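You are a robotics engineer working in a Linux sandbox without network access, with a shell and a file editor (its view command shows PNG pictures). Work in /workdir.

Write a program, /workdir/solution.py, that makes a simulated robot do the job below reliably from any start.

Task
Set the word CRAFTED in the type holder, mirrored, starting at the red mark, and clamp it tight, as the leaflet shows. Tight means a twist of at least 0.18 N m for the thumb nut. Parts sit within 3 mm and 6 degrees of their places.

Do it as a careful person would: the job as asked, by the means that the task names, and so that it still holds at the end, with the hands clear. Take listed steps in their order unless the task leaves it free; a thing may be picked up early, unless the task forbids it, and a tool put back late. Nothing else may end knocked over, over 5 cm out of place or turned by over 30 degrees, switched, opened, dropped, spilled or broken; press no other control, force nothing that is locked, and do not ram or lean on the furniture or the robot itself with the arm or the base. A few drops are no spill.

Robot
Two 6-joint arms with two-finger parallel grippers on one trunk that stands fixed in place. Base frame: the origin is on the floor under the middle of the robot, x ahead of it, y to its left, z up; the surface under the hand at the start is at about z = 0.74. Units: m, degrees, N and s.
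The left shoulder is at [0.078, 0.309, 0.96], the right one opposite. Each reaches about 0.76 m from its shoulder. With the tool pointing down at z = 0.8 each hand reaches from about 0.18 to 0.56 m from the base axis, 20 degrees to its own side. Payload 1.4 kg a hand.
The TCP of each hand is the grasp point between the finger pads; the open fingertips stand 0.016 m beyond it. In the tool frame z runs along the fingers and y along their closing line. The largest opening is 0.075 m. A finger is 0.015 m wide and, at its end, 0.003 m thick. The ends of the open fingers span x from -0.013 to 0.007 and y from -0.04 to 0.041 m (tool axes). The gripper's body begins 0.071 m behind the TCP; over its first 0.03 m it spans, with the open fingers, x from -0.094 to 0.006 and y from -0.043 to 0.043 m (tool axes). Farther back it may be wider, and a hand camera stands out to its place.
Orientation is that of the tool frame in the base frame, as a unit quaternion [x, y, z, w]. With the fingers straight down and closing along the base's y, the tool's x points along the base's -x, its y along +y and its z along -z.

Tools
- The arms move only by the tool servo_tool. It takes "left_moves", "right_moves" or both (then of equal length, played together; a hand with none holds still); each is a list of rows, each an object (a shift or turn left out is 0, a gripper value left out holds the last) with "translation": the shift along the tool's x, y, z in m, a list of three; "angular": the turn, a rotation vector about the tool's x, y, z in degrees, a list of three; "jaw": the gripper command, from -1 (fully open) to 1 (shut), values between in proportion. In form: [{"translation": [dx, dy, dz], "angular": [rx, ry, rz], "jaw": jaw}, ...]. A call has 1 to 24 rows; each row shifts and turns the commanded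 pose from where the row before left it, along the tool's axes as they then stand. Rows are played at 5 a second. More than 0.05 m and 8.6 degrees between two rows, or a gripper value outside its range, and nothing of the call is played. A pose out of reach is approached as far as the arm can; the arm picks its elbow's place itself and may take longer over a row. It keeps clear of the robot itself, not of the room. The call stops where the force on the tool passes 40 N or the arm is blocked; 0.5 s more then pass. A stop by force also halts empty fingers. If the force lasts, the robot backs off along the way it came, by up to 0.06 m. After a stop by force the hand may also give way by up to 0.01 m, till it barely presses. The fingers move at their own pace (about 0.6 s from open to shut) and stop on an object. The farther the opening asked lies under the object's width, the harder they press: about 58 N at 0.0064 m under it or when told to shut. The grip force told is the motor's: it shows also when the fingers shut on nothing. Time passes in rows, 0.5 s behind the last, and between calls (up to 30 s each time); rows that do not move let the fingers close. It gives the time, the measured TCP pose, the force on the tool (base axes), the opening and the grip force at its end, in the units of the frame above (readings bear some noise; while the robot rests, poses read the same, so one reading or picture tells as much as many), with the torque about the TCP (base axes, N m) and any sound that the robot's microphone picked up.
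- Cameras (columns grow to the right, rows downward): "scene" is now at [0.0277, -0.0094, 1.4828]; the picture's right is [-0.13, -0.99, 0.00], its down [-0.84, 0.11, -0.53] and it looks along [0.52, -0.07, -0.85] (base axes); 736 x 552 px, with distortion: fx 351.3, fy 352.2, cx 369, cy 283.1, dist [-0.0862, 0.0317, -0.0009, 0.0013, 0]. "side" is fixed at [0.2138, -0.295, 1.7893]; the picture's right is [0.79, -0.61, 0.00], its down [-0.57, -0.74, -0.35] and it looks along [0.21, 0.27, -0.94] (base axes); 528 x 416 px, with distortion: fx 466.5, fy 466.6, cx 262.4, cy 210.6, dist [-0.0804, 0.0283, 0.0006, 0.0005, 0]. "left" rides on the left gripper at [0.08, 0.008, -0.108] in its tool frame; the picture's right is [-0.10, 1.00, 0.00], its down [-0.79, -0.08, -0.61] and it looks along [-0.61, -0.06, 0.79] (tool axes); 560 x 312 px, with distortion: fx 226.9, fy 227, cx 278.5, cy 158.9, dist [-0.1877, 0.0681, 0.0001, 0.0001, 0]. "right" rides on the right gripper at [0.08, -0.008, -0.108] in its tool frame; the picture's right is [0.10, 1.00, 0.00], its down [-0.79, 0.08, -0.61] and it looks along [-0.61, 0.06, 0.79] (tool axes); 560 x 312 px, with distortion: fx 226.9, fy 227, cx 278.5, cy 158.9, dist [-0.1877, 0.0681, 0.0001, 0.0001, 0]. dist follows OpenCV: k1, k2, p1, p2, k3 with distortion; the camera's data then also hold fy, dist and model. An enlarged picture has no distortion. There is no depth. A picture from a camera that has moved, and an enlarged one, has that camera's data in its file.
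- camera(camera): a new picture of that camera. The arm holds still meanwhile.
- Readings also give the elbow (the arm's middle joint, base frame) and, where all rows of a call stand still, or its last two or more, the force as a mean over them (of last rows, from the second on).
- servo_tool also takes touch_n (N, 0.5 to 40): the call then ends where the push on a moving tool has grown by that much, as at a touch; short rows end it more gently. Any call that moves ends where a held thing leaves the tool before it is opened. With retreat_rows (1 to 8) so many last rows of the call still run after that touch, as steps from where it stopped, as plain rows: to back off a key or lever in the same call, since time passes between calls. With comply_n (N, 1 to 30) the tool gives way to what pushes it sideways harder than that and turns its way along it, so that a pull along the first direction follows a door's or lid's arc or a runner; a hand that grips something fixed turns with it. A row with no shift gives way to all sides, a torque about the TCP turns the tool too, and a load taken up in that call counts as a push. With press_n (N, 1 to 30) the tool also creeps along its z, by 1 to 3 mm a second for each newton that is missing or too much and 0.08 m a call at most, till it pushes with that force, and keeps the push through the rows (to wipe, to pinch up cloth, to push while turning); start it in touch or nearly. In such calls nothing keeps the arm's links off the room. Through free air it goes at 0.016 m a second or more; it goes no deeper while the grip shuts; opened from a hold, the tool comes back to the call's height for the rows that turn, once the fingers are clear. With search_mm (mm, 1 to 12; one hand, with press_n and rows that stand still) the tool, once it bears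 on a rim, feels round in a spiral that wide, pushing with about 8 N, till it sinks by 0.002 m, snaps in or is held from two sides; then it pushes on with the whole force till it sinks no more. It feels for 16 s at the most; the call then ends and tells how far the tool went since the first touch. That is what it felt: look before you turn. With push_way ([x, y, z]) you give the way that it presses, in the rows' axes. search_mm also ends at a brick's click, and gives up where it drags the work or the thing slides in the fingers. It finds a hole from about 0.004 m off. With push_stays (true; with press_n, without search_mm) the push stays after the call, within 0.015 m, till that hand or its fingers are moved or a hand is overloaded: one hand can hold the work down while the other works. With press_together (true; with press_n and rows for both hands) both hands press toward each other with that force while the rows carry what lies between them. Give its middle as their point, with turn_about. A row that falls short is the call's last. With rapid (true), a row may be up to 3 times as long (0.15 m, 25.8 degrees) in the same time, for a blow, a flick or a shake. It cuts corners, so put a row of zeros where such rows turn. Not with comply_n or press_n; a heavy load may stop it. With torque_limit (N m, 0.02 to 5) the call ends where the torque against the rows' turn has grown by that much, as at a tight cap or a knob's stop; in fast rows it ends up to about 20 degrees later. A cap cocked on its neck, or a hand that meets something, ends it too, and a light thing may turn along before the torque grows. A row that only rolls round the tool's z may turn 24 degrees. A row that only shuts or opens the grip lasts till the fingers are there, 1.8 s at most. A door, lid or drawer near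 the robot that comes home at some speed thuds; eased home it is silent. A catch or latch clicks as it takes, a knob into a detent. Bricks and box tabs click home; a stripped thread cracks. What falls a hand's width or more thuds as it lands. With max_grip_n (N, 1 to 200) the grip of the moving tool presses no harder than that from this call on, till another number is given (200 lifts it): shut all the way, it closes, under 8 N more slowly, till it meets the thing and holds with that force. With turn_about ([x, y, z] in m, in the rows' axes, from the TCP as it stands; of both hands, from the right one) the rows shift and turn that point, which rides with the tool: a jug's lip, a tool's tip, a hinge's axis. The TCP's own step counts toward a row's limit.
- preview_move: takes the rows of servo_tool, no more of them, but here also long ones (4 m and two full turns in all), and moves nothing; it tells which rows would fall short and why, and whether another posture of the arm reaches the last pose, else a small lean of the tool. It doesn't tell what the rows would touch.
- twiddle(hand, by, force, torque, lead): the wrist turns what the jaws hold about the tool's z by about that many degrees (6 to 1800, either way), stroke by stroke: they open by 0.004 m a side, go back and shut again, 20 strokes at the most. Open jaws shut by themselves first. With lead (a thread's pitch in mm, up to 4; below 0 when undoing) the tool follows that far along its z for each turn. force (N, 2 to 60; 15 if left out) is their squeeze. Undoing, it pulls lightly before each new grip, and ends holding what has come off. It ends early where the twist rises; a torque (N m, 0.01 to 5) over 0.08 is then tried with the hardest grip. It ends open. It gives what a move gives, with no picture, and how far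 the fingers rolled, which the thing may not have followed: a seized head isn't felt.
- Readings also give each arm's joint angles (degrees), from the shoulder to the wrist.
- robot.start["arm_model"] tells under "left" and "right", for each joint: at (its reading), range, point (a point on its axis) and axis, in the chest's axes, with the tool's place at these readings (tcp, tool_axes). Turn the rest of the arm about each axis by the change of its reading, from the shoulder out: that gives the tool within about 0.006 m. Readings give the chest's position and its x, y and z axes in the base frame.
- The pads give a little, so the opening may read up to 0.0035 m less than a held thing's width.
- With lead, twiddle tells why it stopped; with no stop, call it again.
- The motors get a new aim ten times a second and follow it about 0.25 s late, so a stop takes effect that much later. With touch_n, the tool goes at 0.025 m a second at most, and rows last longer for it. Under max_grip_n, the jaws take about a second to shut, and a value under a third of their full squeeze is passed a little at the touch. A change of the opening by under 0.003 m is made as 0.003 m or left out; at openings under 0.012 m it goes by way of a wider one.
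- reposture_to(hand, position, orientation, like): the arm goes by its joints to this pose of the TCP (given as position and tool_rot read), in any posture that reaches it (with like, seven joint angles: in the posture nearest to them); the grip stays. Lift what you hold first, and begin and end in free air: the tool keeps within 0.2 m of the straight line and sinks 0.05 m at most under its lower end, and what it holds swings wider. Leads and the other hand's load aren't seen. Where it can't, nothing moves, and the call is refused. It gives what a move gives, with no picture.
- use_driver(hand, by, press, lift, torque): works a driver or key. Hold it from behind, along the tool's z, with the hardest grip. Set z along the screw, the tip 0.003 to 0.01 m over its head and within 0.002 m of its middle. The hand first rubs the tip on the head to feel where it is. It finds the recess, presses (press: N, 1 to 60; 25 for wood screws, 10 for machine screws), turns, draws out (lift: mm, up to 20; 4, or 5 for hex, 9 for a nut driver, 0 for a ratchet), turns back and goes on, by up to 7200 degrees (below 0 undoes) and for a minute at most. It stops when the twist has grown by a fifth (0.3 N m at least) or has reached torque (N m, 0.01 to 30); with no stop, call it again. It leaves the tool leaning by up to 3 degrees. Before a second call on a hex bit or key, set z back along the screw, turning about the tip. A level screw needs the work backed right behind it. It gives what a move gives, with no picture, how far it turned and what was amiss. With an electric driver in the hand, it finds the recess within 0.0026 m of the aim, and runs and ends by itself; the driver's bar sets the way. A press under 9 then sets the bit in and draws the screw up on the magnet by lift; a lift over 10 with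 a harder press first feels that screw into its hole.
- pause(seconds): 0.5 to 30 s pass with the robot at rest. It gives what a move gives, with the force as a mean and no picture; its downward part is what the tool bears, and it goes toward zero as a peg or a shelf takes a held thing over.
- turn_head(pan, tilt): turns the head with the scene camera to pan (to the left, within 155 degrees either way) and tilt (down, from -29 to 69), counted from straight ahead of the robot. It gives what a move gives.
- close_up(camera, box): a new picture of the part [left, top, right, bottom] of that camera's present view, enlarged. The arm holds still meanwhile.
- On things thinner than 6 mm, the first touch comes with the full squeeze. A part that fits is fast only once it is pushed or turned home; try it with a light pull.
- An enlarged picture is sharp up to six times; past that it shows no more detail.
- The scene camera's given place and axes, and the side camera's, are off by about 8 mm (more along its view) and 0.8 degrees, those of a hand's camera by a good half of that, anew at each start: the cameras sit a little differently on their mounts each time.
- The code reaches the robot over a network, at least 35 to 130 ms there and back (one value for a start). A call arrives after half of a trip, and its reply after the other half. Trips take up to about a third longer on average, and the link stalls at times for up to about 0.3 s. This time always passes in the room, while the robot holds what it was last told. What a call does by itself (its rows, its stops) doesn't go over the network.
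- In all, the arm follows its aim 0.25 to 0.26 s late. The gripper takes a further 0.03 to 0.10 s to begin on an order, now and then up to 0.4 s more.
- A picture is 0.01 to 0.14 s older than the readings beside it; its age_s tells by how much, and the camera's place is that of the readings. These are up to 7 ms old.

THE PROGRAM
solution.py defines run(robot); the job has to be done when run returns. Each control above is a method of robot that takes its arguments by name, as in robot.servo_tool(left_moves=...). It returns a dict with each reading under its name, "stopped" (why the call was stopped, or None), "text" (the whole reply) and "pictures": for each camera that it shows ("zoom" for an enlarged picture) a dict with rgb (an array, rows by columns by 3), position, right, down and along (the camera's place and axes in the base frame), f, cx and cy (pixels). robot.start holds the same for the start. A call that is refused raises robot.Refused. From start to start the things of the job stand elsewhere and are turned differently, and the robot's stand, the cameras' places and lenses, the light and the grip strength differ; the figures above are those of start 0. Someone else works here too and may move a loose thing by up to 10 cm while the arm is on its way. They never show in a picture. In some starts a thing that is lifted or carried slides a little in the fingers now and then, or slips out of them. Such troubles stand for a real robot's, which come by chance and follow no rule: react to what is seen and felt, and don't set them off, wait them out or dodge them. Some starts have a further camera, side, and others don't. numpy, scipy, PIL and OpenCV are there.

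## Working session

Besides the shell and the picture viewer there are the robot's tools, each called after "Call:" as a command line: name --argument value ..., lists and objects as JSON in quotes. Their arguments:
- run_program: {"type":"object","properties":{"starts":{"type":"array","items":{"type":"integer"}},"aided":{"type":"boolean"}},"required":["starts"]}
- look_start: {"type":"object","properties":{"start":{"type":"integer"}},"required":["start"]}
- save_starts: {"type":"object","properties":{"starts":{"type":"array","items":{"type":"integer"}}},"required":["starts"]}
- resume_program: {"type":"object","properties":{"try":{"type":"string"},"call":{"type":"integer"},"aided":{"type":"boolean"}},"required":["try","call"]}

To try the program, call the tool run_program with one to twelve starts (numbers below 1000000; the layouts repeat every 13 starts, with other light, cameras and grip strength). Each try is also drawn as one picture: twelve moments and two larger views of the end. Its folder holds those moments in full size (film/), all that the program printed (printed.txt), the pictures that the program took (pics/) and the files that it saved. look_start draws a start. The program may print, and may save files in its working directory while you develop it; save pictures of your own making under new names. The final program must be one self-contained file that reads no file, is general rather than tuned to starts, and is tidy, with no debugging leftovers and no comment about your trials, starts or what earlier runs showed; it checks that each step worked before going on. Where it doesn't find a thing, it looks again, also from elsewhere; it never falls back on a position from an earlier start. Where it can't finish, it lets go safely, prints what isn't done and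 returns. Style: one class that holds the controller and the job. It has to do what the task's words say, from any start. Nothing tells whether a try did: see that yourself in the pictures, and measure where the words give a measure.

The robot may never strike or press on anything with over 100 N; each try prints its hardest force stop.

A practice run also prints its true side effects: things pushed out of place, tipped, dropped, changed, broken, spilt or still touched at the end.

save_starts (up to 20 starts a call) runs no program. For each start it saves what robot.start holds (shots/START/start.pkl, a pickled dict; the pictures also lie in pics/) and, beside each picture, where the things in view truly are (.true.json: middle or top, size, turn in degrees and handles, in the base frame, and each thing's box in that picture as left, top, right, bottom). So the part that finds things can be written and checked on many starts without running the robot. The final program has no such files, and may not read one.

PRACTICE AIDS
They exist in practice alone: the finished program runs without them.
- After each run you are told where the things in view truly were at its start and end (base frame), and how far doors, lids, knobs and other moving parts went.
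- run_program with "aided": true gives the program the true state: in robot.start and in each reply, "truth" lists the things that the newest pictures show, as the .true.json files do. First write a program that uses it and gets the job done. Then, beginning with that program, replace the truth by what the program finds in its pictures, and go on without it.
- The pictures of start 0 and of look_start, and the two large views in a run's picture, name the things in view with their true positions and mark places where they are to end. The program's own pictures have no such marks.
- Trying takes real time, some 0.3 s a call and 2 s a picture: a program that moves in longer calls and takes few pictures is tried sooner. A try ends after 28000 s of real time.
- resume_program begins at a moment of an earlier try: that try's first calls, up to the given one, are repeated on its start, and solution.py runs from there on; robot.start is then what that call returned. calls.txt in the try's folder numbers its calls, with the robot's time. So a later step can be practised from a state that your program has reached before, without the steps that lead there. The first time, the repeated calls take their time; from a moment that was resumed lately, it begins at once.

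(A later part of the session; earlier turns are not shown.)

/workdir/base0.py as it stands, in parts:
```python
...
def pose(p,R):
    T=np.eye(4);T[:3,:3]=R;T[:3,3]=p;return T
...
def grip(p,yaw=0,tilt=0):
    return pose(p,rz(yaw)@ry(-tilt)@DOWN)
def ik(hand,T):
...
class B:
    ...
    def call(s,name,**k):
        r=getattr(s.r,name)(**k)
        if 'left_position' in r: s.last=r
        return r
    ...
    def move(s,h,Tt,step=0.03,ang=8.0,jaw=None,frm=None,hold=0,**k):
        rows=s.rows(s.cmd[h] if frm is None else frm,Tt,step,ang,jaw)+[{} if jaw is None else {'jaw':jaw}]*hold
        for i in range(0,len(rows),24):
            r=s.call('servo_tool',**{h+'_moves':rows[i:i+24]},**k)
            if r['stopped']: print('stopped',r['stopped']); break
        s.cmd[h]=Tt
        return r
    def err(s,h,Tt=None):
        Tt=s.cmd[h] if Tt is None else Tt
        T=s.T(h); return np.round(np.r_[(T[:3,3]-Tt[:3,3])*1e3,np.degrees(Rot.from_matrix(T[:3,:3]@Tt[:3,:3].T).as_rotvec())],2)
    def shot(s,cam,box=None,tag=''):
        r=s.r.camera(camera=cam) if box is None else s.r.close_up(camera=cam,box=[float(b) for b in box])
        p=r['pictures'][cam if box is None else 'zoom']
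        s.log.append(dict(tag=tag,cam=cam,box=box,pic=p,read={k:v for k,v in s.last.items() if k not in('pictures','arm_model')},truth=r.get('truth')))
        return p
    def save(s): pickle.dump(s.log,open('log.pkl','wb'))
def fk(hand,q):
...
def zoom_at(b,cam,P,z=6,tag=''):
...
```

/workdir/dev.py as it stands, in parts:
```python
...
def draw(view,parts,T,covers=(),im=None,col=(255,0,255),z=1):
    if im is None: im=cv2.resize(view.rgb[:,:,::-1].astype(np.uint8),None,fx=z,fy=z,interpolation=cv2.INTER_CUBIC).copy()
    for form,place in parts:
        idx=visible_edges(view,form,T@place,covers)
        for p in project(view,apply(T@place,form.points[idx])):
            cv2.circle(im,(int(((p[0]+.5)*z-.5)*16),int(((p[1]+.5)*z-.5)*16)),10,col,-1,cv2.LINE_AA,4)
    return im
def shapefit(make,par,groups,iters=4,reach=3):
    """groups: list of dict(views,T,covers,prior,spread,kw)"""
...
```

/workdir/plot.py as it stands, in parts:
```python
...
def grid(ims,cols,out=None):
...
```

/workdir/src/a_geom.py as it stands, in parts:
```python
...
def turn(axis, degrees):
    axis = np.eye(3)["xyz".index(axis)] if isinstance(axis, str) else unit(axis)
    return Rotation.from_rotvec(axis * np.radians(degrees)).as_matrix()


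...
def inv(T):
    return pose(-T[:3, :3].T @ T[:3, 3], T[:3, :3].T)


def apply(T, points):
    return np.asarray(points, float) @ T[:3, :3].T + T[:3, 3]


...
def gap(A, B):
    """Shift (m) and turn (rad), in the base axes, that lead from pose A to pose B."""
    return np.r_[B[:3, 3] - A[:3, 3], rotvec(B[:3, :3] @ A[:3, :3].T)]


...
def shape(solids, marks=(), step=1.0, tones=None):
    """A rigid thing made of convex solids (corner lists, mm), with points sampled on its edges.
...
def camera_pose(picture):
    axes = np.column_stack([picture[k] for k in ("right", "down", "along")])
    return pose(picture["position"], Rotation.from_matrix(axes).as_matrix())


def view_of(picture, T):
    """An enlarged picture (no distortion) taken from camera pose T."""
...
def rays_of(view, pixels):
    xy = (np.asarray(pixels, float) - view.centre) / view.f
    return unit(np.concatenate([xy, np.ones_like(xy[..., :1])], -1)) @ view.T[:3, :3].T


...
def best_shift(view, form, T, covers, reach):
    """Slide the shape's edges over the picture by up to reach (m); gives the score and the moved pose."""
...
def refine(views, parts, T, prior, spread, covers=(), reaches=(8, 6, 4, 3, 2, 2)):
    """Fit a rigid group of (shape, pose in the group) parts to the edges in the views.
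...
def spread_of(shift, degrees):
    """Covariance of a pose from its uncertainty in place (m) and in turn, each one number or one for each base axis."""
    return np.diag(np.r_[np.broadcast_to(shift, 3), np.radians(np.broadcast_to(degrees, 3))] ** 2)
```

View /workdir/pics/m.png

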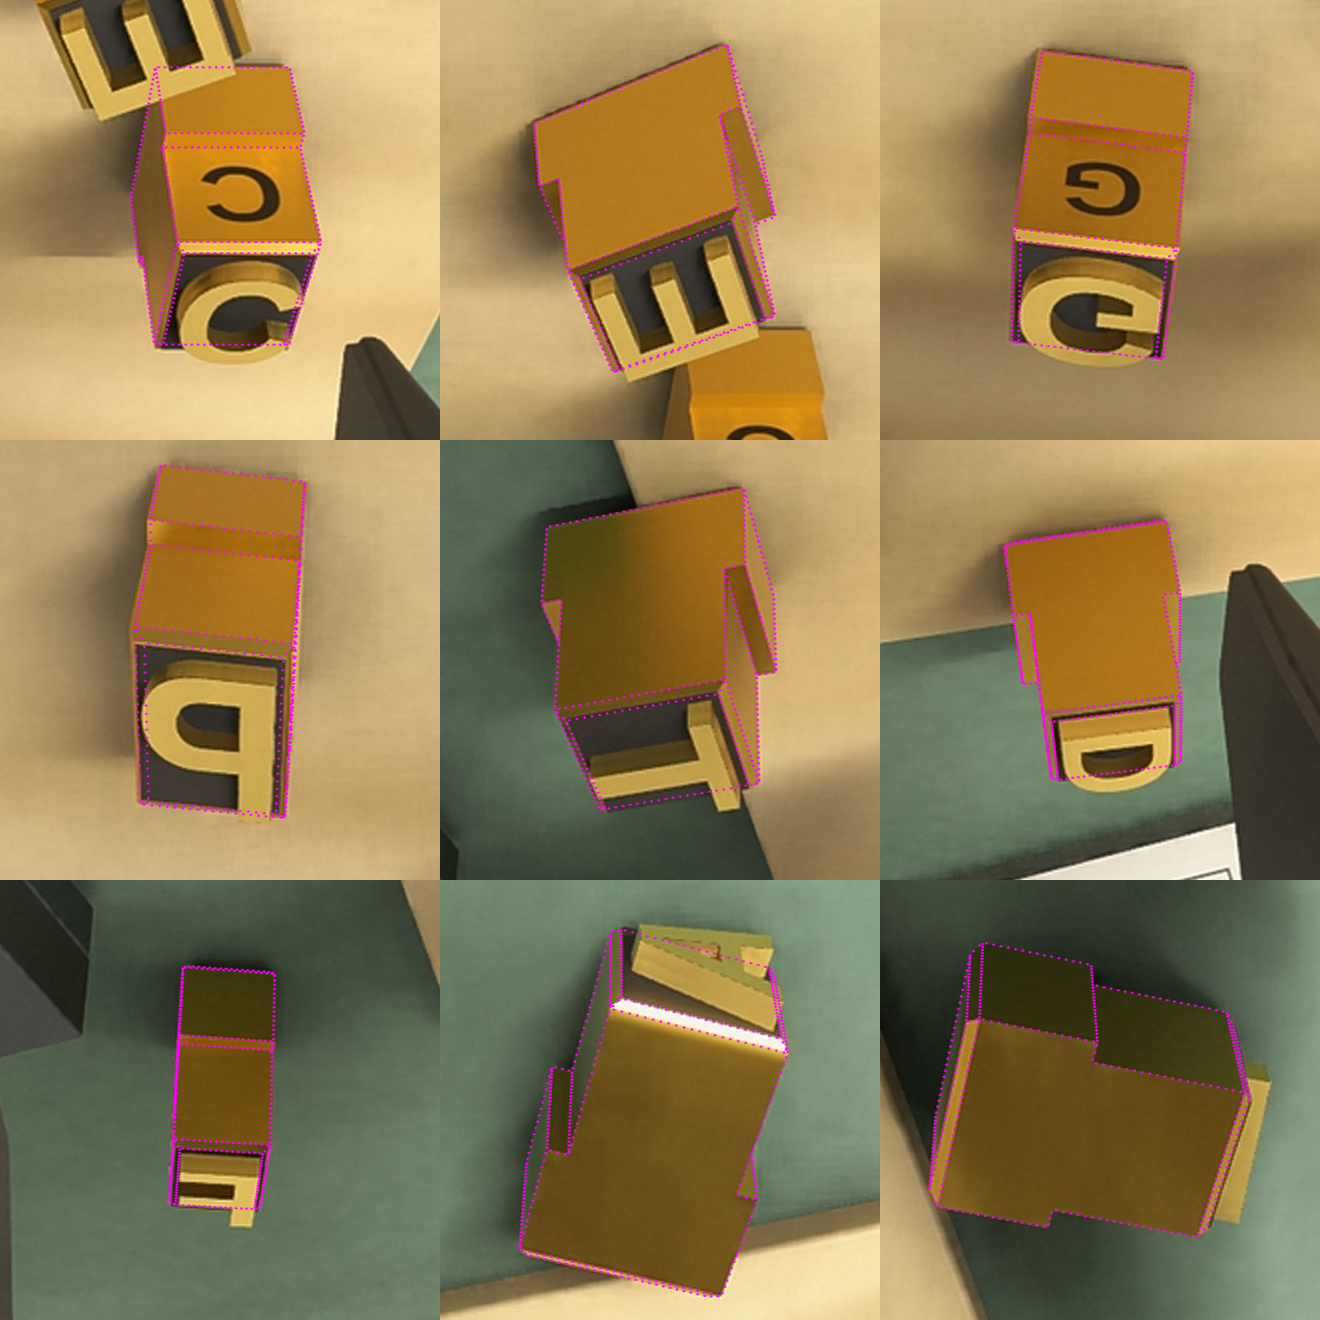

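```bash
cd /workdir; cat > exp.py <<'E'
def run(robot):
    b=B(robot); b.ref={}
    h='right'
    d=np.array([0.6,0,-0.8]); P=np.array([0.30,0.0,1.12])
    b.move(h,grip([0.35,-0.2,1.0],40,30))
    z=np.array([0,1.,0]); z=Rot.from_rotvec(d*np.radians(25)).apply(z); 
    if z[2]>0: z=Rot.from_rotvec(-d*np.radians(50)).apply(z)
    for k,y in enumerate((-d,np.cross(z,-d),np.cross(z,d))):
        T=pose(P,np.c_[np.cross(y,z),y,z]); q,e=ik(h,T); print(q,e)
        if abs(q[5])>115 or abs(q[3])>86 or abs(q[4])>86:
            if k: continue
            y=-y;T=pose(P,np.c_[np.cross(y,z),y,z]); q,e=ik(h,T); print(q,e)
        b.move(h,T,hold=2,jaw=0.0); print(b.err(h))
        b.ref['scene']=b.shot('scene',tag=f'g{k}')
        zoom_at(b,'scene',P-0.015*z,6,f'g{k}'); zoom_at(b,'scene',P-0.1*z,2.2,f'g{k}')
    b.move(h,grip([0.35,-0.2,1.0],40,30),jaw=-1)
    b.move(h,grip([0.30,-0.15,0.86],0,-10),hold=2)
    b.ref[h]=b.shot(h,tag='f')
    for j in(-1,0,0.5,1):
        b.move(h,b.cmd[h],jaw=j,hold=3); print(b.last['right_gripper_width']); b.shot(h,[130,100,430,267],tag='f')
    b.move(h,grip([0.43,-0.03,0.80],20,0),jaw=-1,hold=2); b.ref[h]=b.shot(h,tag='n'); zoom_at(b,h,[0.43,-0.024,0.738],4,'n')
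    b.move(h,grip([0.55,-0.09,0.81],20,25),hold=2); b.ref[h]=b.shot(h,tag='s'); zoom_at(b,h,[0.566,-0.086,0.745],4,'s')
    b.move(h,grip([0.55,-0.09,0.81],60,25),hold=2); b.ref[h]=b.shot(h,tag='s'); zoom_at(b,h,[0.566,-0.086,0.745],4,'s')
    b.move(h,grip([0.56,-0.28,0.82],80,5),hold=2); b.ref[h]=b.shot(h,tag='pl'); b.shot(h,[100,0,460,200],tag='pl'); zoom_at(b,h,[0.575,-0.33,0.75],4,'pl'); zoom_at(b,h,[0.575,-0.29,0.75],4,'pl')
    b.move(h,grip([0.3,-0.35,0.93],0,0))
    h='left'
    b.move(h,grip([0.45,0.3,0.88],0,10))
    for k,(p,yaw,t,L) in enumerate([([0.66,0.289,0.81],0,42,[[0.691,0.289,0.761]]),([0.50,0.19,0.84],-20,10,[]),([0.40,0.20,0.79],10,0,[[0.404,0.225,0.748]])]):
        T=grip(p,yaw,t); print(ik(h,T)); b.move(h,T,hold=2); print(b.err(h))
        b.ref[h]=b.shot(h,tag=f'l{k}')
        for P in L: zoom_at(b,h,P,5,f'l{k}')
    b.move(h,grip([0.30,0.15,0.86],0,-10),hold=2)
    for j in(-1,0,0.5,1):
        b.move(h,b.cmd[h],jaw=j,hold=3); print(b.last['left_gripper_width']); b.shot(h,[130,100,430,267],tag='f')
    b.save()
E
cat base0.py exp.py > solution.py
```

```text
(no output)
```

Call:
run_program --starts '[2]'

```text
start 2: the program ran to its end; ended at 51 s after 58 calls; force stops 0; side effects: none; picture: runs/005_start2/film.png
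truly, at the start (base frame, m): type holder middle [0.503, 0.021, 0.758], turned -91.0 degrees; brass letter c middle [0.519, 0.34, 0.761], turned -93.0 degrees; brass letter r middle [0.691, 0.289, 0.755], turned -115.0 degrees; brass letter a middle [0.404, 0.225, 0.748], turned -109.0 degrees; brass letter f middle [0.563, 0.14, 0.755], turned 61.0 degrees; brass letter t middle [0.498, 0.18, 0.761], turned -8.0 degrees; brass letter e middle [0.485, 0.327, 0.761], turned 22.0 degrees; brass letter d middle [0.573, 0.21, 0.761], turned 172.0 degrees; blank spacer middle [0.566, -0.086, 0.752], turned -63.0 degrees; clamp plate middle [0.575, -0.235, 0.756], turned -90.0 degrees; thumb nut middle [0.505, -0.23, 0.751], turned 90.0 degrees; thumb nut middle [0.43, -0.024, 0.745], turned 42.0 degrees; brass letter p middle [0.459, 0.285, 0.761], turned 81.0 degrees; yellow duster middle [0.541, 0.534, 0.75], its own corners [[0.682, 0.457, 0.741], [0.616, 0.642, 0.741], [0.437, 0.636, 0.743], [0.431, 0.46, 0.741]], 58% lying open; brass letter g middle [0.512, 0.278, 0.761], turned -102.0 degrees; clamp plate board middle [0.54, -0.235, 0.747], turned -90.0 degrees
truly, at the end (base frame, m): type holder middle [0.503, 0.021, 0.758], turned -91.0 degrees; brass letter c middle [0.519, 0.34, 0.761], turned -93.0 degrees; brass letter r middle [0.691, 0.289, 0.755], turned -115.0 degrees; brass letter a middle [0.404, 0.225, 0.748], turned -109.0 degrees; brass letter f middle [0.563, 0.14, 0.755], turned 61.0 degrees; brass letter t middle [0.498, 0.18, 0.761], turned -8.0 degrees; brass letter e middle [0.485, 0.327, 0.761], turned 22.0 degrees; brass letter d middle [0.573, 0.21, 0.761], turned 172.0 degrees; blank spacer middle [0.566, -0.086, 0.752], turned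 -63.0 degrees; clamp plate middle [0.575, -0.235, 0.756], turned -90.0 degrees; thumb nut middle [0.505, -0.23, 0.751], turned 90.0 degrees; thumb nut middle [0.43, -0.024, 0.745], turned 42.0 degrees; brass letter p middle [0.459, 0.285, 0.761], turned 81.0 degrees; brass letter g middle [0.512, 0.278, 0.761], turned -102.0 degrees; letter board middle [0.512, 0.278, 0.743], turned -97.0 degrees
[27.0952 15.2573 79.585  61.3637 73.9112 -9.5547] 0.8395916337570062
[-2.   -5.   -4.5  -1.18 -0.33 -0.49]
[24.8303 13.8479 94.0721 55.8635 74.6878 72.5752] 0.7644306321258226
[ 2.6   3.9  -9.5  -1.48  0.55  0.53]
[ 28.9536   0.5621  94.5702  55.4629  73.0781 -93.7033] 0.7616224443786684
[   2.8     2.     -7.3    45.92 -122.83   35.7 ]
0.075
0.038
0.019
0.0
(array([-1.2085, 55.3384, 69.8364, 12.8315,  0.8086, -0.8982]), np.float64(0.8826987704401181))
[-6.7   1.5   6.1   0.03  0.89 -0.72]
(array([-14.2201,  45.9861,  71.3292,  52.7345,  -1.002 ,   5.6926]), np.float64(0.876503889882747))
[ -0.7    2.9  -20.6    0.73   1.27   1.1 ]
(array([-13.5466,  38.0693,  98.7247,  43.206 ,   0.    , -23.5466]), np.float64(0.7376440553893535))
[ -6.2    0.   -11.     0.26   2.32  -1.28]
0.075
0.038
0.019
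0.0
```

```bash
cd /workdir; python3 -c "
from dev import *
log=pickle.load(open('runs/005_start2/log.pkl','rb'))
for i,l in enumerate(log): print(i,l['tag'],l['cam'],l['box'] is not None,end='; ')
g=lambda i:log[i]['pic']['rgb'][:,:,::-1]
br=lambda im:(255*(im/255.)**0.6).astype(np.uint8)
grid([br(g(i)) for i in(1,2,4,5)],2,'pics/m.png')
grid([g(i) for i,l in enumerate(log) if i>8 and l['box'] is not None][:15],3,'pics/m2.png')
"
```

```text
0 g0 scene False; 1 g0 scene True; 2 g0 scene True; 3 g1 scene False; 4 g1 scene True; 5 g1 scene True; 6 g2 scene False; 7 g2 scene True; 8 g2 scene True; 9 f right False; 10 f right True; 11 f right True; 12 f right True; 13 f right True; 14 n right False; 15 n right True; 16 s right False; 17 s right True; 18 s right False; 19 s right True; 20 pl right False; 21 pl right True; 22 pl right True; 23 pl right True; 24 l0 left False; 25 l0 left True; 26 l1 left False; 27 l2 left False; 28 l2 left True; 29 f left True; 30 f left True; 31 f left True; 32 f left True; 
```

View /workdir/pics/m.png

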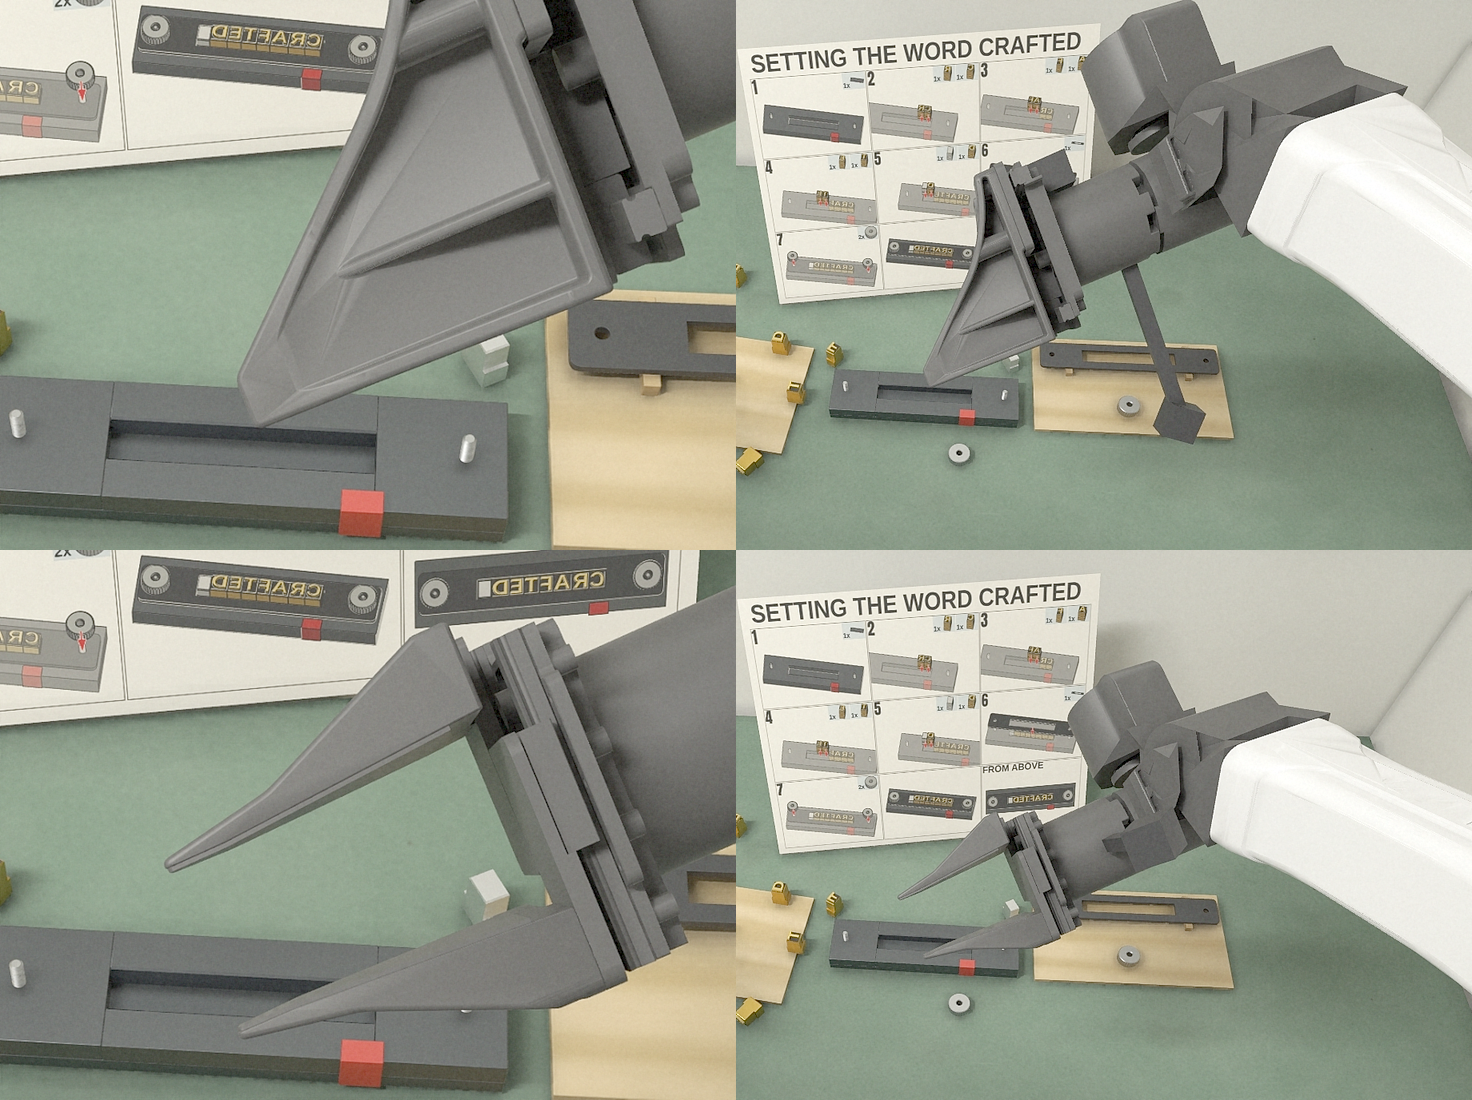

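View /workdir/pics/m2.png

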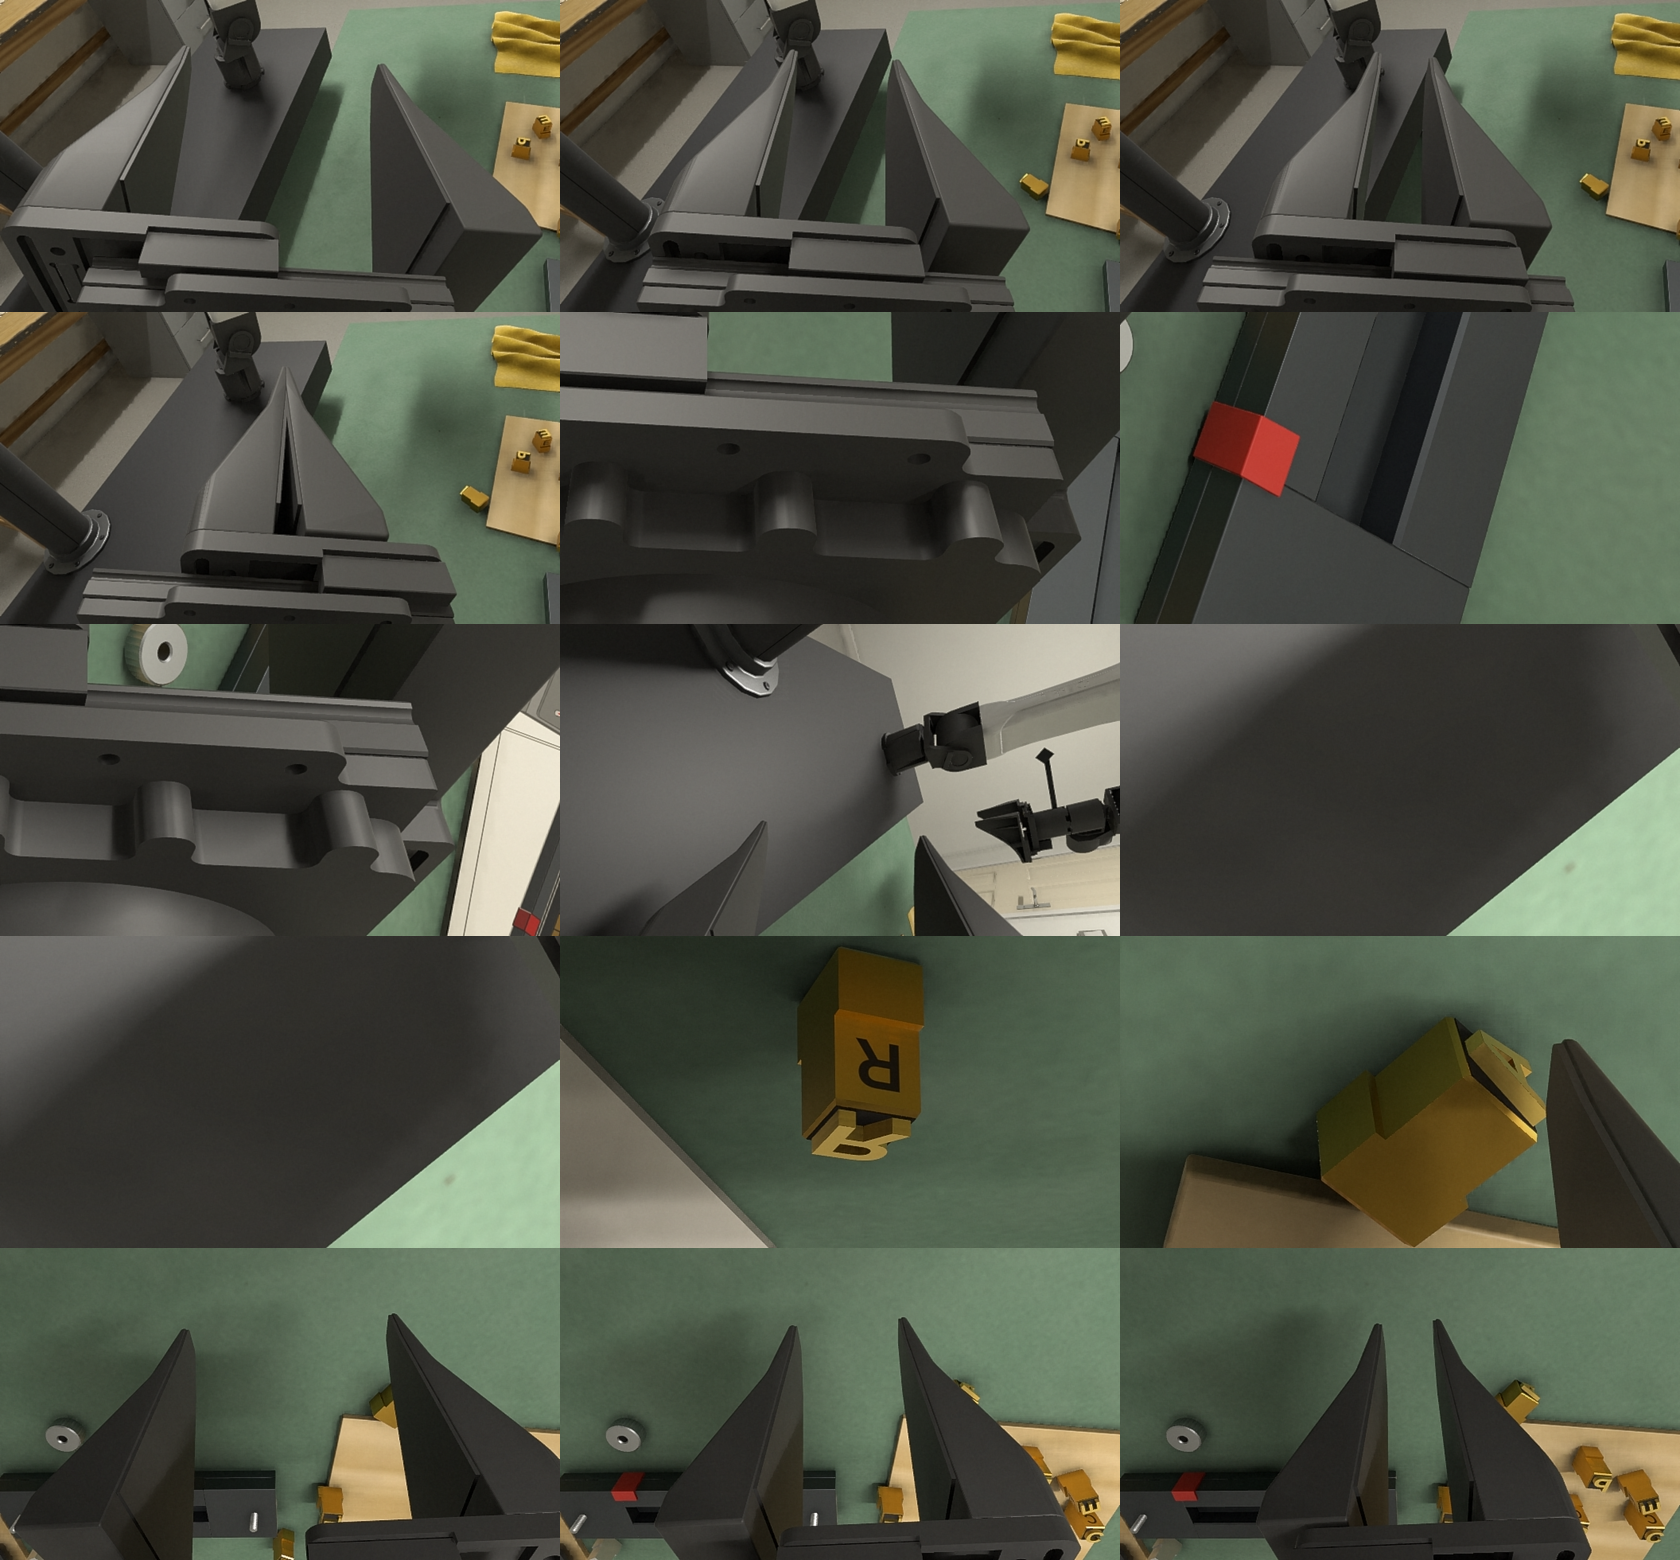

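```bash
cd /workdir; python3 -c "
from dev import *
log=pickle.load(open('runs/005_start2/log.pkl','rb'))
def tool(l): return pose(l['read']['right_position'],Rotation.from_quat(l['read']['right_tool_rot']).as_matrix())
def bp(i,uv,ax,val):
    l=log[i]; v=view_of(l['pic'],inv(tool(l))@camera_pose(l['pic'])); r=rays_of(v,np.array(uv,float)); o=v.T[:3,3]
    return ((o+r*(val-o[ax])/r[:,ax:ax+1])*1e3).round(1), o
print(bp(1,[(237,385),(243,415),(262,428),(400,380),(250,355),(315,215),(375,90),(390,45)],1,-0.020))
print(bp(1,[(613,290),(520,30)],1,-0.04))
print(bp(2,[(1153-736,427),(1192-736,443),(1205-736,410),(1170-736,395),(1130-736,270),(985-736,168),(1062-736,150),(1076-736,178),(1087-736,315),(1140-736,160),(1158-736,255),(1080-736,75),(1115-736,153),(1180-736,3)],1,0.0))
print(bp(4,[(164,866-550),(172,872-550),(270,790-550),(410,640-550),(445,622-550),(467,735-550),(300,810-550),(238,1030-550),(243,1038-550),(375,1008-550),(560,1007-550),(627,970-550),(550,905-550),(552,620-550),(688,940-550)],0,0.005))
"

```

```text
(array([[  5.3, -20. ,  25. ],
       [ 12.5, -20. ,  26.4],
       [ 17.1, -20. ,  23.4],
       [ 19.1, -20. , -11.3],
       [ -0.1, -20. ,  19.4],
       [-24.5, -20. ,  -7.2],
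       [-45.6, -20. , -30.9],
       [-53.7, -20. , -37.9]]), array([-0.0009,  0.4551, -0.0011]))
(array([[ 19.4, -40. , -67.9],
       [-46.9, -40. , -69.5]]), array([-0.0009,  0.4551, -0.0011]))
(array([[  94. ,    0. ,  -99.9],
       [ 113.1,    0. , -119.3],
       [  96. ,    0. , -133.9],
       [  78.6,    0. , -116.8],
       [  -4.4,    0. , -120.2],
       [ -96.7,    0. ,  -59.8],
       [ -87.8,    0. , -106.9],
       [ -69.1,    0. , -108.9],
       [  11.3,    0. ,  -86. ],
       [ -63.6,    0. , -148.1],
       [  -6.2,    0. , -139.1],
       [-123.8,    0. , -132. ],
       [ -73.4,    0. , -135.7],
       [-137.5,    0. , -199.6]]), array([-0.0009,  0.4551, -0.0011]))
(array([[  5. ,  11.8,  25.4],
       [  5. ,   9.8,  24.3],
       [  5. ,  17.8,  -3.6],
       [  5. ,  35.6, -45.5],
       [  5. ,  36. , -54.2],
       [  5. ,  11.1, -49.1],
       [  5. ,  10.9,  -8.1],
       [  5. , -29.4,  24.8],
       [  5. , -31.6,  24.5],
       [  5. , -37.3,  -6.2],
       [  5. , -53.8, -45.1],
       [  5. , -52.1, -62.2],
       [  5. , -31.5, -51.8],
       [  5. ,  26.8, -76.1],
       [  5. , -51.2, -77.3]]), array([ 0.4617, -0.0087, -0.0032]))
```

```bash
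cd /workdir; cat > m3.py <<'E'
from dev import *
def fingers(g=38,X1=6.5,X0=5.0,Z0=14.5,XT=0,XB=-7,ZB=15,XM=-34,T0=2.2,T1=6.9,ZK=-13,T2=24.5,X2=6.5,XE=-71,G=0):
    sol=[]
    for s in(-1,1):
        y=g/2+G
        def st(x,z,t): return [(x,s*y,z),(x,s*(y+t),z)]
        tt=lambda z:T0+(T1-T0)*(16-z)/(16-ZK)
        sol.append(st(X0,Z0,tt(Z0))+st(XT,16,T0)+st(XB,ZB,tt(ZB))+st(XM,ZK,T1)+st(X1,ZK,T1))
        sol.append(st(XM,ZK,T1)+st(X1,ZK,T1)+st(X2,-54,T2)+st(XE,-54,T2))
    return shape(sol,step=1.0)
def tool(l,h): return pose(l['read'][h+'_position'],Rotation.from_quat(l['read'][h+'_tool_rot']).as_matrix())
if __name__=='__main__':
    log=pickle.load(open('runs/005_start2/log.pkl','rb')); log3=pickle.load(open('runs/003_start2/log.pkl','rb')); I=np.eye(4)
    groups=[]
    for l,h in [(log[1],'right'),(log[4],'right')]+[(log[i],'left') for i in(29,30,31)]+[(log3[4],'right'),(log3[1],'right')]:
        C=inv(tool(l,h))@camera_pose(l['pic']); v=view_of(l['pic'],C); g=l['read'][h+'_gripper_width']*1e3
        form=fingers(g); best=None
        for a in ((-4,-2,0,2,4) if l['cam']=='scene' else (0,)):
            s,T=best_shift(v,form,pose(R=turn(C[:3,2],a)),(),0.02 if l['cam']=='scene' else 0.008)
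            sp=spread_of(0.01,3) if l['cam']=='scene' else spread_of(0.005,0.5)
            r=refine([v],[(form,I)],T,T,sp,reaches=(10,8,6,6,4,4,3,2,2))
            if best is None or r.support>best.support: best=r
        r=best
        gg=gap(I,r.T);print(h,g,r.support,gg[:3]*1e3,np.degrees(gg[3:]),C[:3,3])
        groups.append(dict(views=[v],T=r.T,spread=sp,kw=dict(g=g)))
    par=dict(X0=5.0,Z0=14.5,XB=-7,ZB=15,XM=-34,T0=2.2,T1=6.9,ZK=-13,T2=24.5,X2=6.5,XE=-71)
    par=shapefit(fingers,par,groups,4,6);par=shapefit(fingers,par,groups,4,4)
    ims=[]
    for g in groups:
        gg=gap(I,g['T']);print(gg[:3]*1e3,np.degrees(gg[3:]))
        v=g['views'][0]; v.rgb=255*(v.rgb/255)**0.6
        ims.append(draw(v,[(fingers(**g['kw'],**par),I)],g['T'],z=1 if len(ims)<2 else 1.5)[:550,:840])
    grid(ims[:6],2,'pics/m.png')
E
time python3 m3.py
```

```text
right 38.0 0.7069415326350652 [ 9.2401 -0.7316  0.0979] [ 0.6694 -0.2929 -0.2666] [-0.0009  0.4551 -0.0011]
right 38.0 0.5193643220582178 [-4.5983 -9.5703 13.2103] [ 1.6225 -1.8557 -2.3275] [ 0.4617 -0.0087 -0.0032]
left 75.0 0.42208312843535917 [-0.4815  3.4316 -3.8666] [-0.3274  0.5926  0.2114] [ 0.0805  0.0074 -0.1079]
left 38.0 0.4075283245552479 [ 0.0611  3.4634 -4.137 ] [-0.1843  0.7714 -0.0084] [ 0.0805  0.0075 -0.108 ]
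left 19.0 0.35924902892214644 [-1.6035  3.1823 -0.8572] [-0.1335  0.6206 -0.4848] [ 0.0805  0.0072 -0.108 ]
right 19.099999999999998 0.5792818310654687 [0.8985 2.958  8.3519] [-0.375   0.6444  0.0733] [ 0.0798 -0.0073 -0.1077]
right 75.0 0.47722223714877465 [0.8179 3.0818 2.3531] [-0.4355 -0.1186  0.13  ] [ 0.079  -0.0064 -0.1078]
{'X0': (4.48, 0.09), 'Z0': (15.62, 0.15), 'XB': (-5.07, 0.29), 'ZB': (16.54, 0.31), 'XM': (-32.56, 0.18), 'T0': (2.53, 0.05), 'T1': (6.57, 0.05), 'ZK': (-13.79, 0.13), 'T2': (23.55, 0.05), 'X2': (5.79, 0.11), 'XE': (-67.77, 0.22)} [0.62, 0.52, 0.44, 0.43, 0.39, 0.59, 0.48]
{'X0': (4.86, 0.1), 'Z0': (15.8, 0.14), 'XB': (-5.31, 0.19), 'ZB': (16.82, 0.18), 'XM': (-33.22, 0.19), 'T0': (2.5, 0.05), 'T1': (6.45, 0.05), 'ZK': (-14.36, 0.14), 'T2': (22.98, 0.05), 'X2': (5.16, 0.12), 'XE': (-68.29, 0.22)} [0.64, 0.53, 0.46, 0.45, 0.45, 0.63, 0.48]
[ 6.6779 10.9992 -1.1142] [ 4.2757  0.5121 -5.5152]
[  6.567  -10.0043  13.184 ] [ 1.6365 -1.069  -2.3042]
[ 0.0613  3.8175 -4.3603] [ 0.1168 -1.3831  1.0659]
[ 1.075   3.7851 -5.5081] [ 0.1684 -1.5952  1.3391]
[-2.2517  2.6531  0.8885] [-0.2925 -2.0251 -2.7809]
[1.0927 2.9809 9.0409] [-0.4911 -1.6684  0.2317]
[1.0439 3.0598 2.3849] [-0.4791 -2.2582  0.1835]
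real	0m6.220s
user	0m6.127s
sys	0m0.337s
```

View /workdir/pics/m.png

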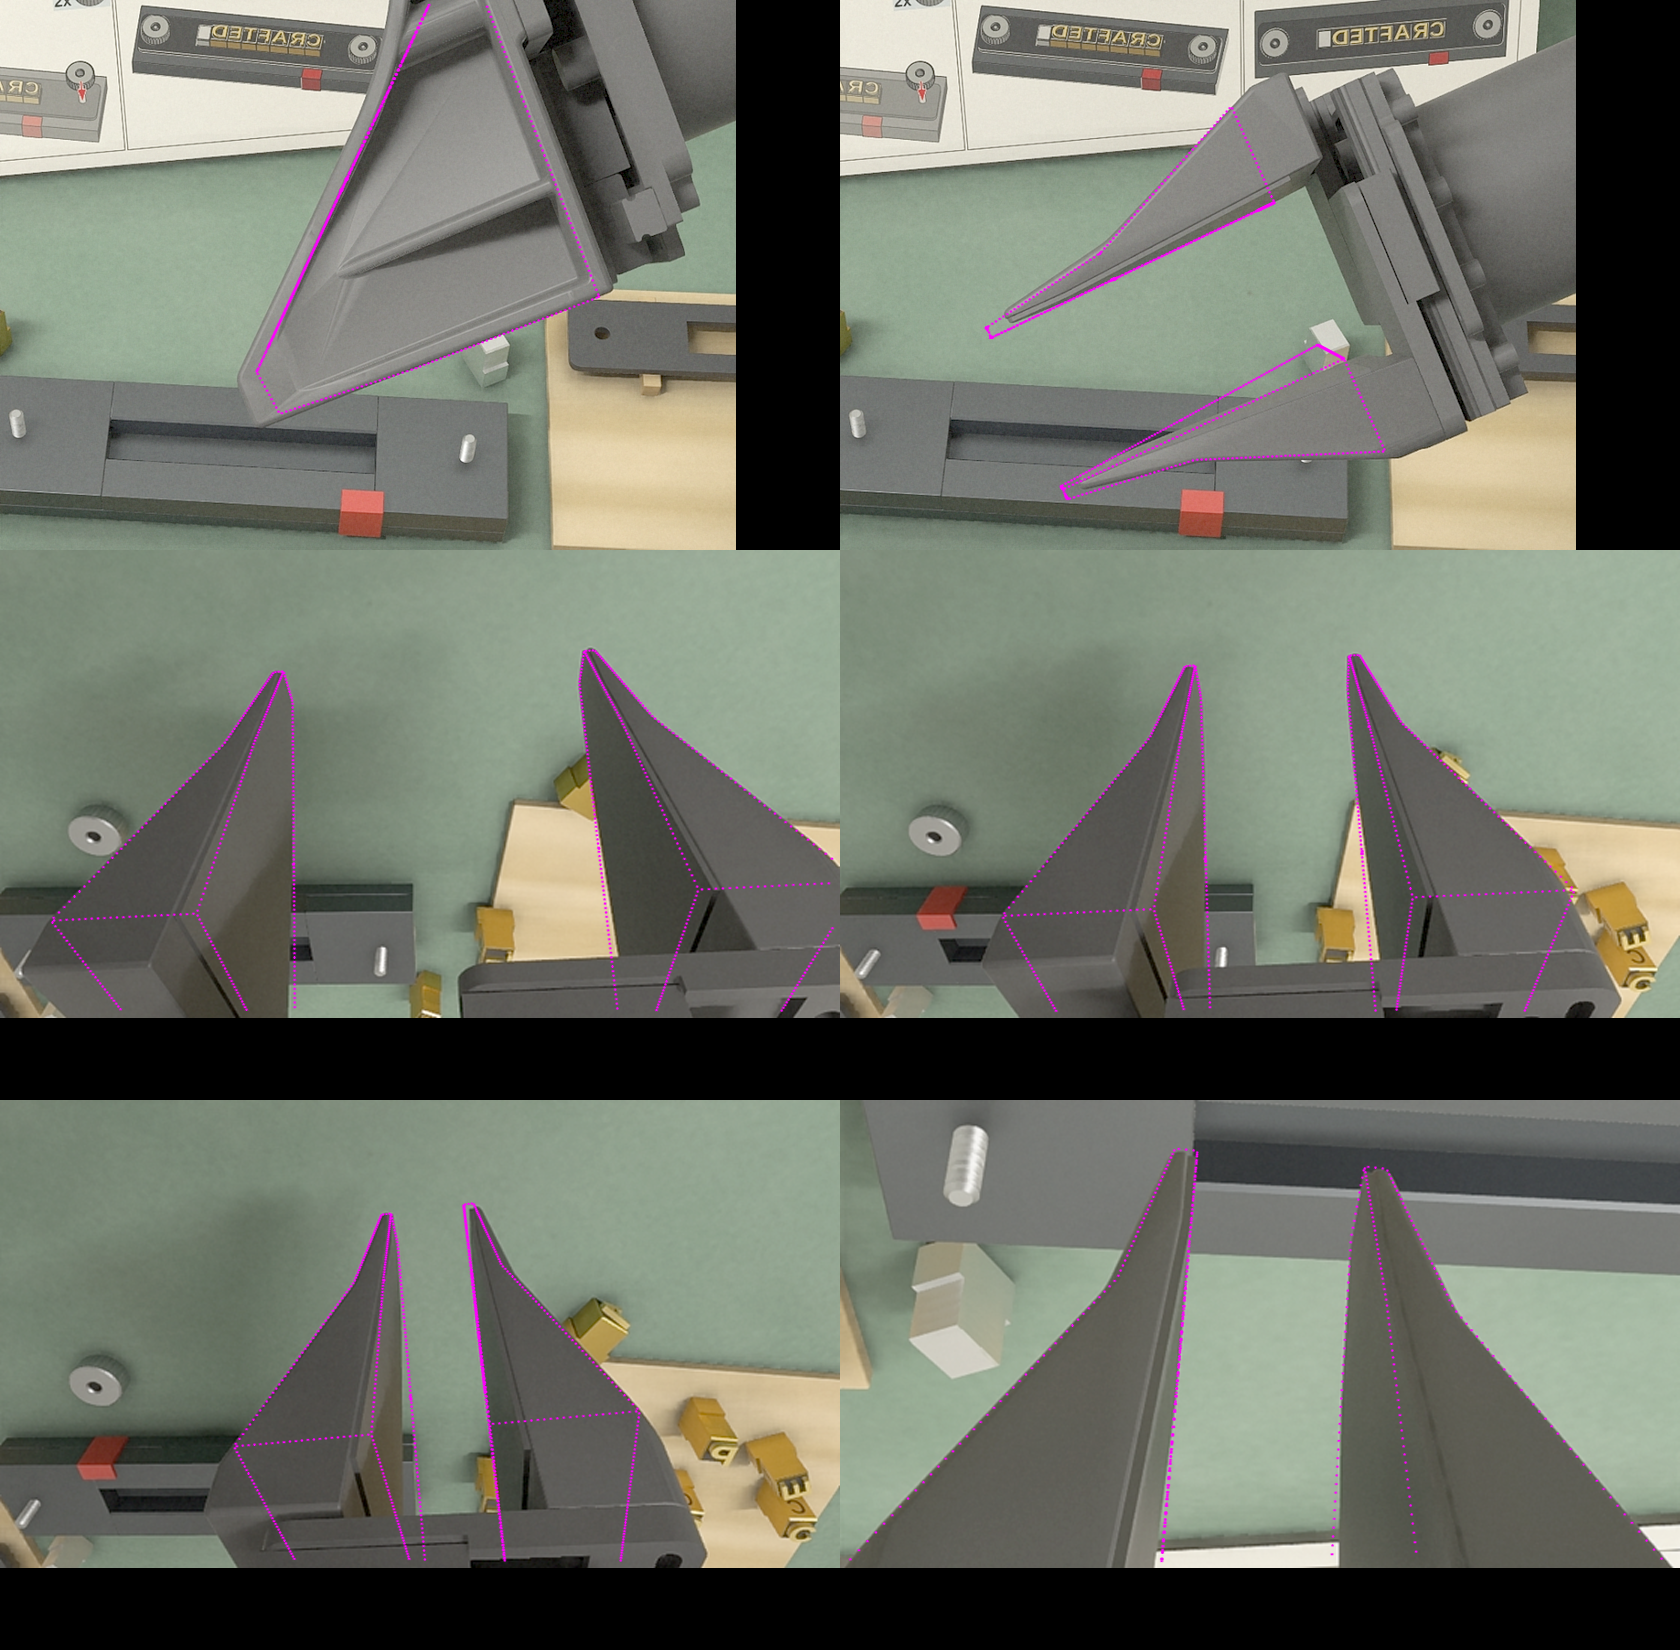

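```bash
cd /workdir; cat >> base0.py <<'E'
def jrows(b,h,qs,jaw=None,**k):
    rows=[];A=b.cmd[h]
    for q in qs:
        T=fk(h,q); rows+=b.rows(A,T,0.045,8.5,jaw); A=T
    for i in range(0,len(rows),24):
        r=b.call('servo_tool',**{h+'_moves':rows[i:i+24]},**k)
        if r['stopped']: print('stopped',r['stopped'])
    b.cmd[h]=A
def jgo(b,h,q,jaw=None):
    q0=ik(h,b.cmd[h])[0]; n=int(np.abs(q-q0).max()/5)+1
    jrows(b,h,[q0+(q-q0)*(i+1)/n for i in range(n)],jaw)
def qread(b,h): return ik(h,b.T(h))[0]
E
cat > exp.py <<'E'
def run(robot):
    b=B(robot); b.ref={}
    hc=np.array([t for t in robot.start['truth'] if t['name']=='type holder'][0]['centre'])
    rng=np.random.default_rng(1); rec=[]
    for h,sg in(('right',-1),('left',1)):
        o='left' if h=='right' else 'right'
        b.move(o,grip([0.28,-sg*0.40,0.96]))
        b.move(h,grip([0.33,sg*0.2,0.86],0,-8),hold=1)
        for j in(-1,0,0.6,1):
            b.move(h,b.cmd[h],jaw=j,hold=3); b.shot(h,[192,102,368,200],tag='f')
        b.move(h,b.cmd[h],jaw=-1)
        k=0
        for p,yaw,t in [([-0.02,sg*0.06,0.85],0,25),([0,sg*0.08,0.84],-sg*90,30),([-0.06,sg*0.10,0.88],-sg*45,10),([-0.10,sg*0.13,0.86],sg*45,0),([-0.12,sg*0.10,0.84],0,0),([-0.02,sg*0.12,0.85],-sg*100,15),([-0.04,sg*0.03,0.9],-sg*30,40)]:
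            T=grip([hc[0]+p[0],hc[1]+p[1],p[2]],yaw,t); q,e=ik(h,T)
            if e>0.97 or abs(q[5])>110: print('skip',q,e); continue
            jgo(b,h,q); k+=1
            for rep in range(8 if k<3 else 2):
                s=np.array([1,1,1,-1,1,1.]); 
                if rep%2: s*=[-1,1,1,1,-1,-1]
                n=(2,2,4,4,8,8,16,16)[rep] if k<3 else 5
                for again in range(3 if k<3 else 1):
                    qq=q+rng.normal(0,0.15,6)
                    D=s*[2.2,6,3.5,5,4,3.5]
                    jrows(b,h,[qq-D]*2+[qq-D*(1-(i+1)/n) for i in range(n)])
                    rec.append(np.r_[sg,k,n,s,qq,qread(b,h)])
                if rep<2: b.shot(h,[50,0,510,256],tag='h'); b.log[-1]['s']=s
        T=grip([0.3,sg*0.3,0.93]); t0=b.last['t']
        r=b.call('reposture_to',hand=h,position=T[:3,3].tolist(),orientation=Rot.from_matrix(T[:3,:3]).as_quat().tolist()); b.cmd[h]=T
        print('rep',b.last['t']-t0,b.err(h),r['stopped'],r['text'][-200:]); b.move(h,T); print(b.err(h),b.last[h+'_ft_force'])
        r=b.call('reposture_to',hand=h,position=T[:3,3].tolist(),orientation=Rot.from_matrix(T[:3,:3]).as_quat().tolist()); print(b.err(h))
    np.save('rec.npy',np.array(rec))
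    b.save()
E
cat base0.py exp.py > solution.py
```

```text
(no output)
```

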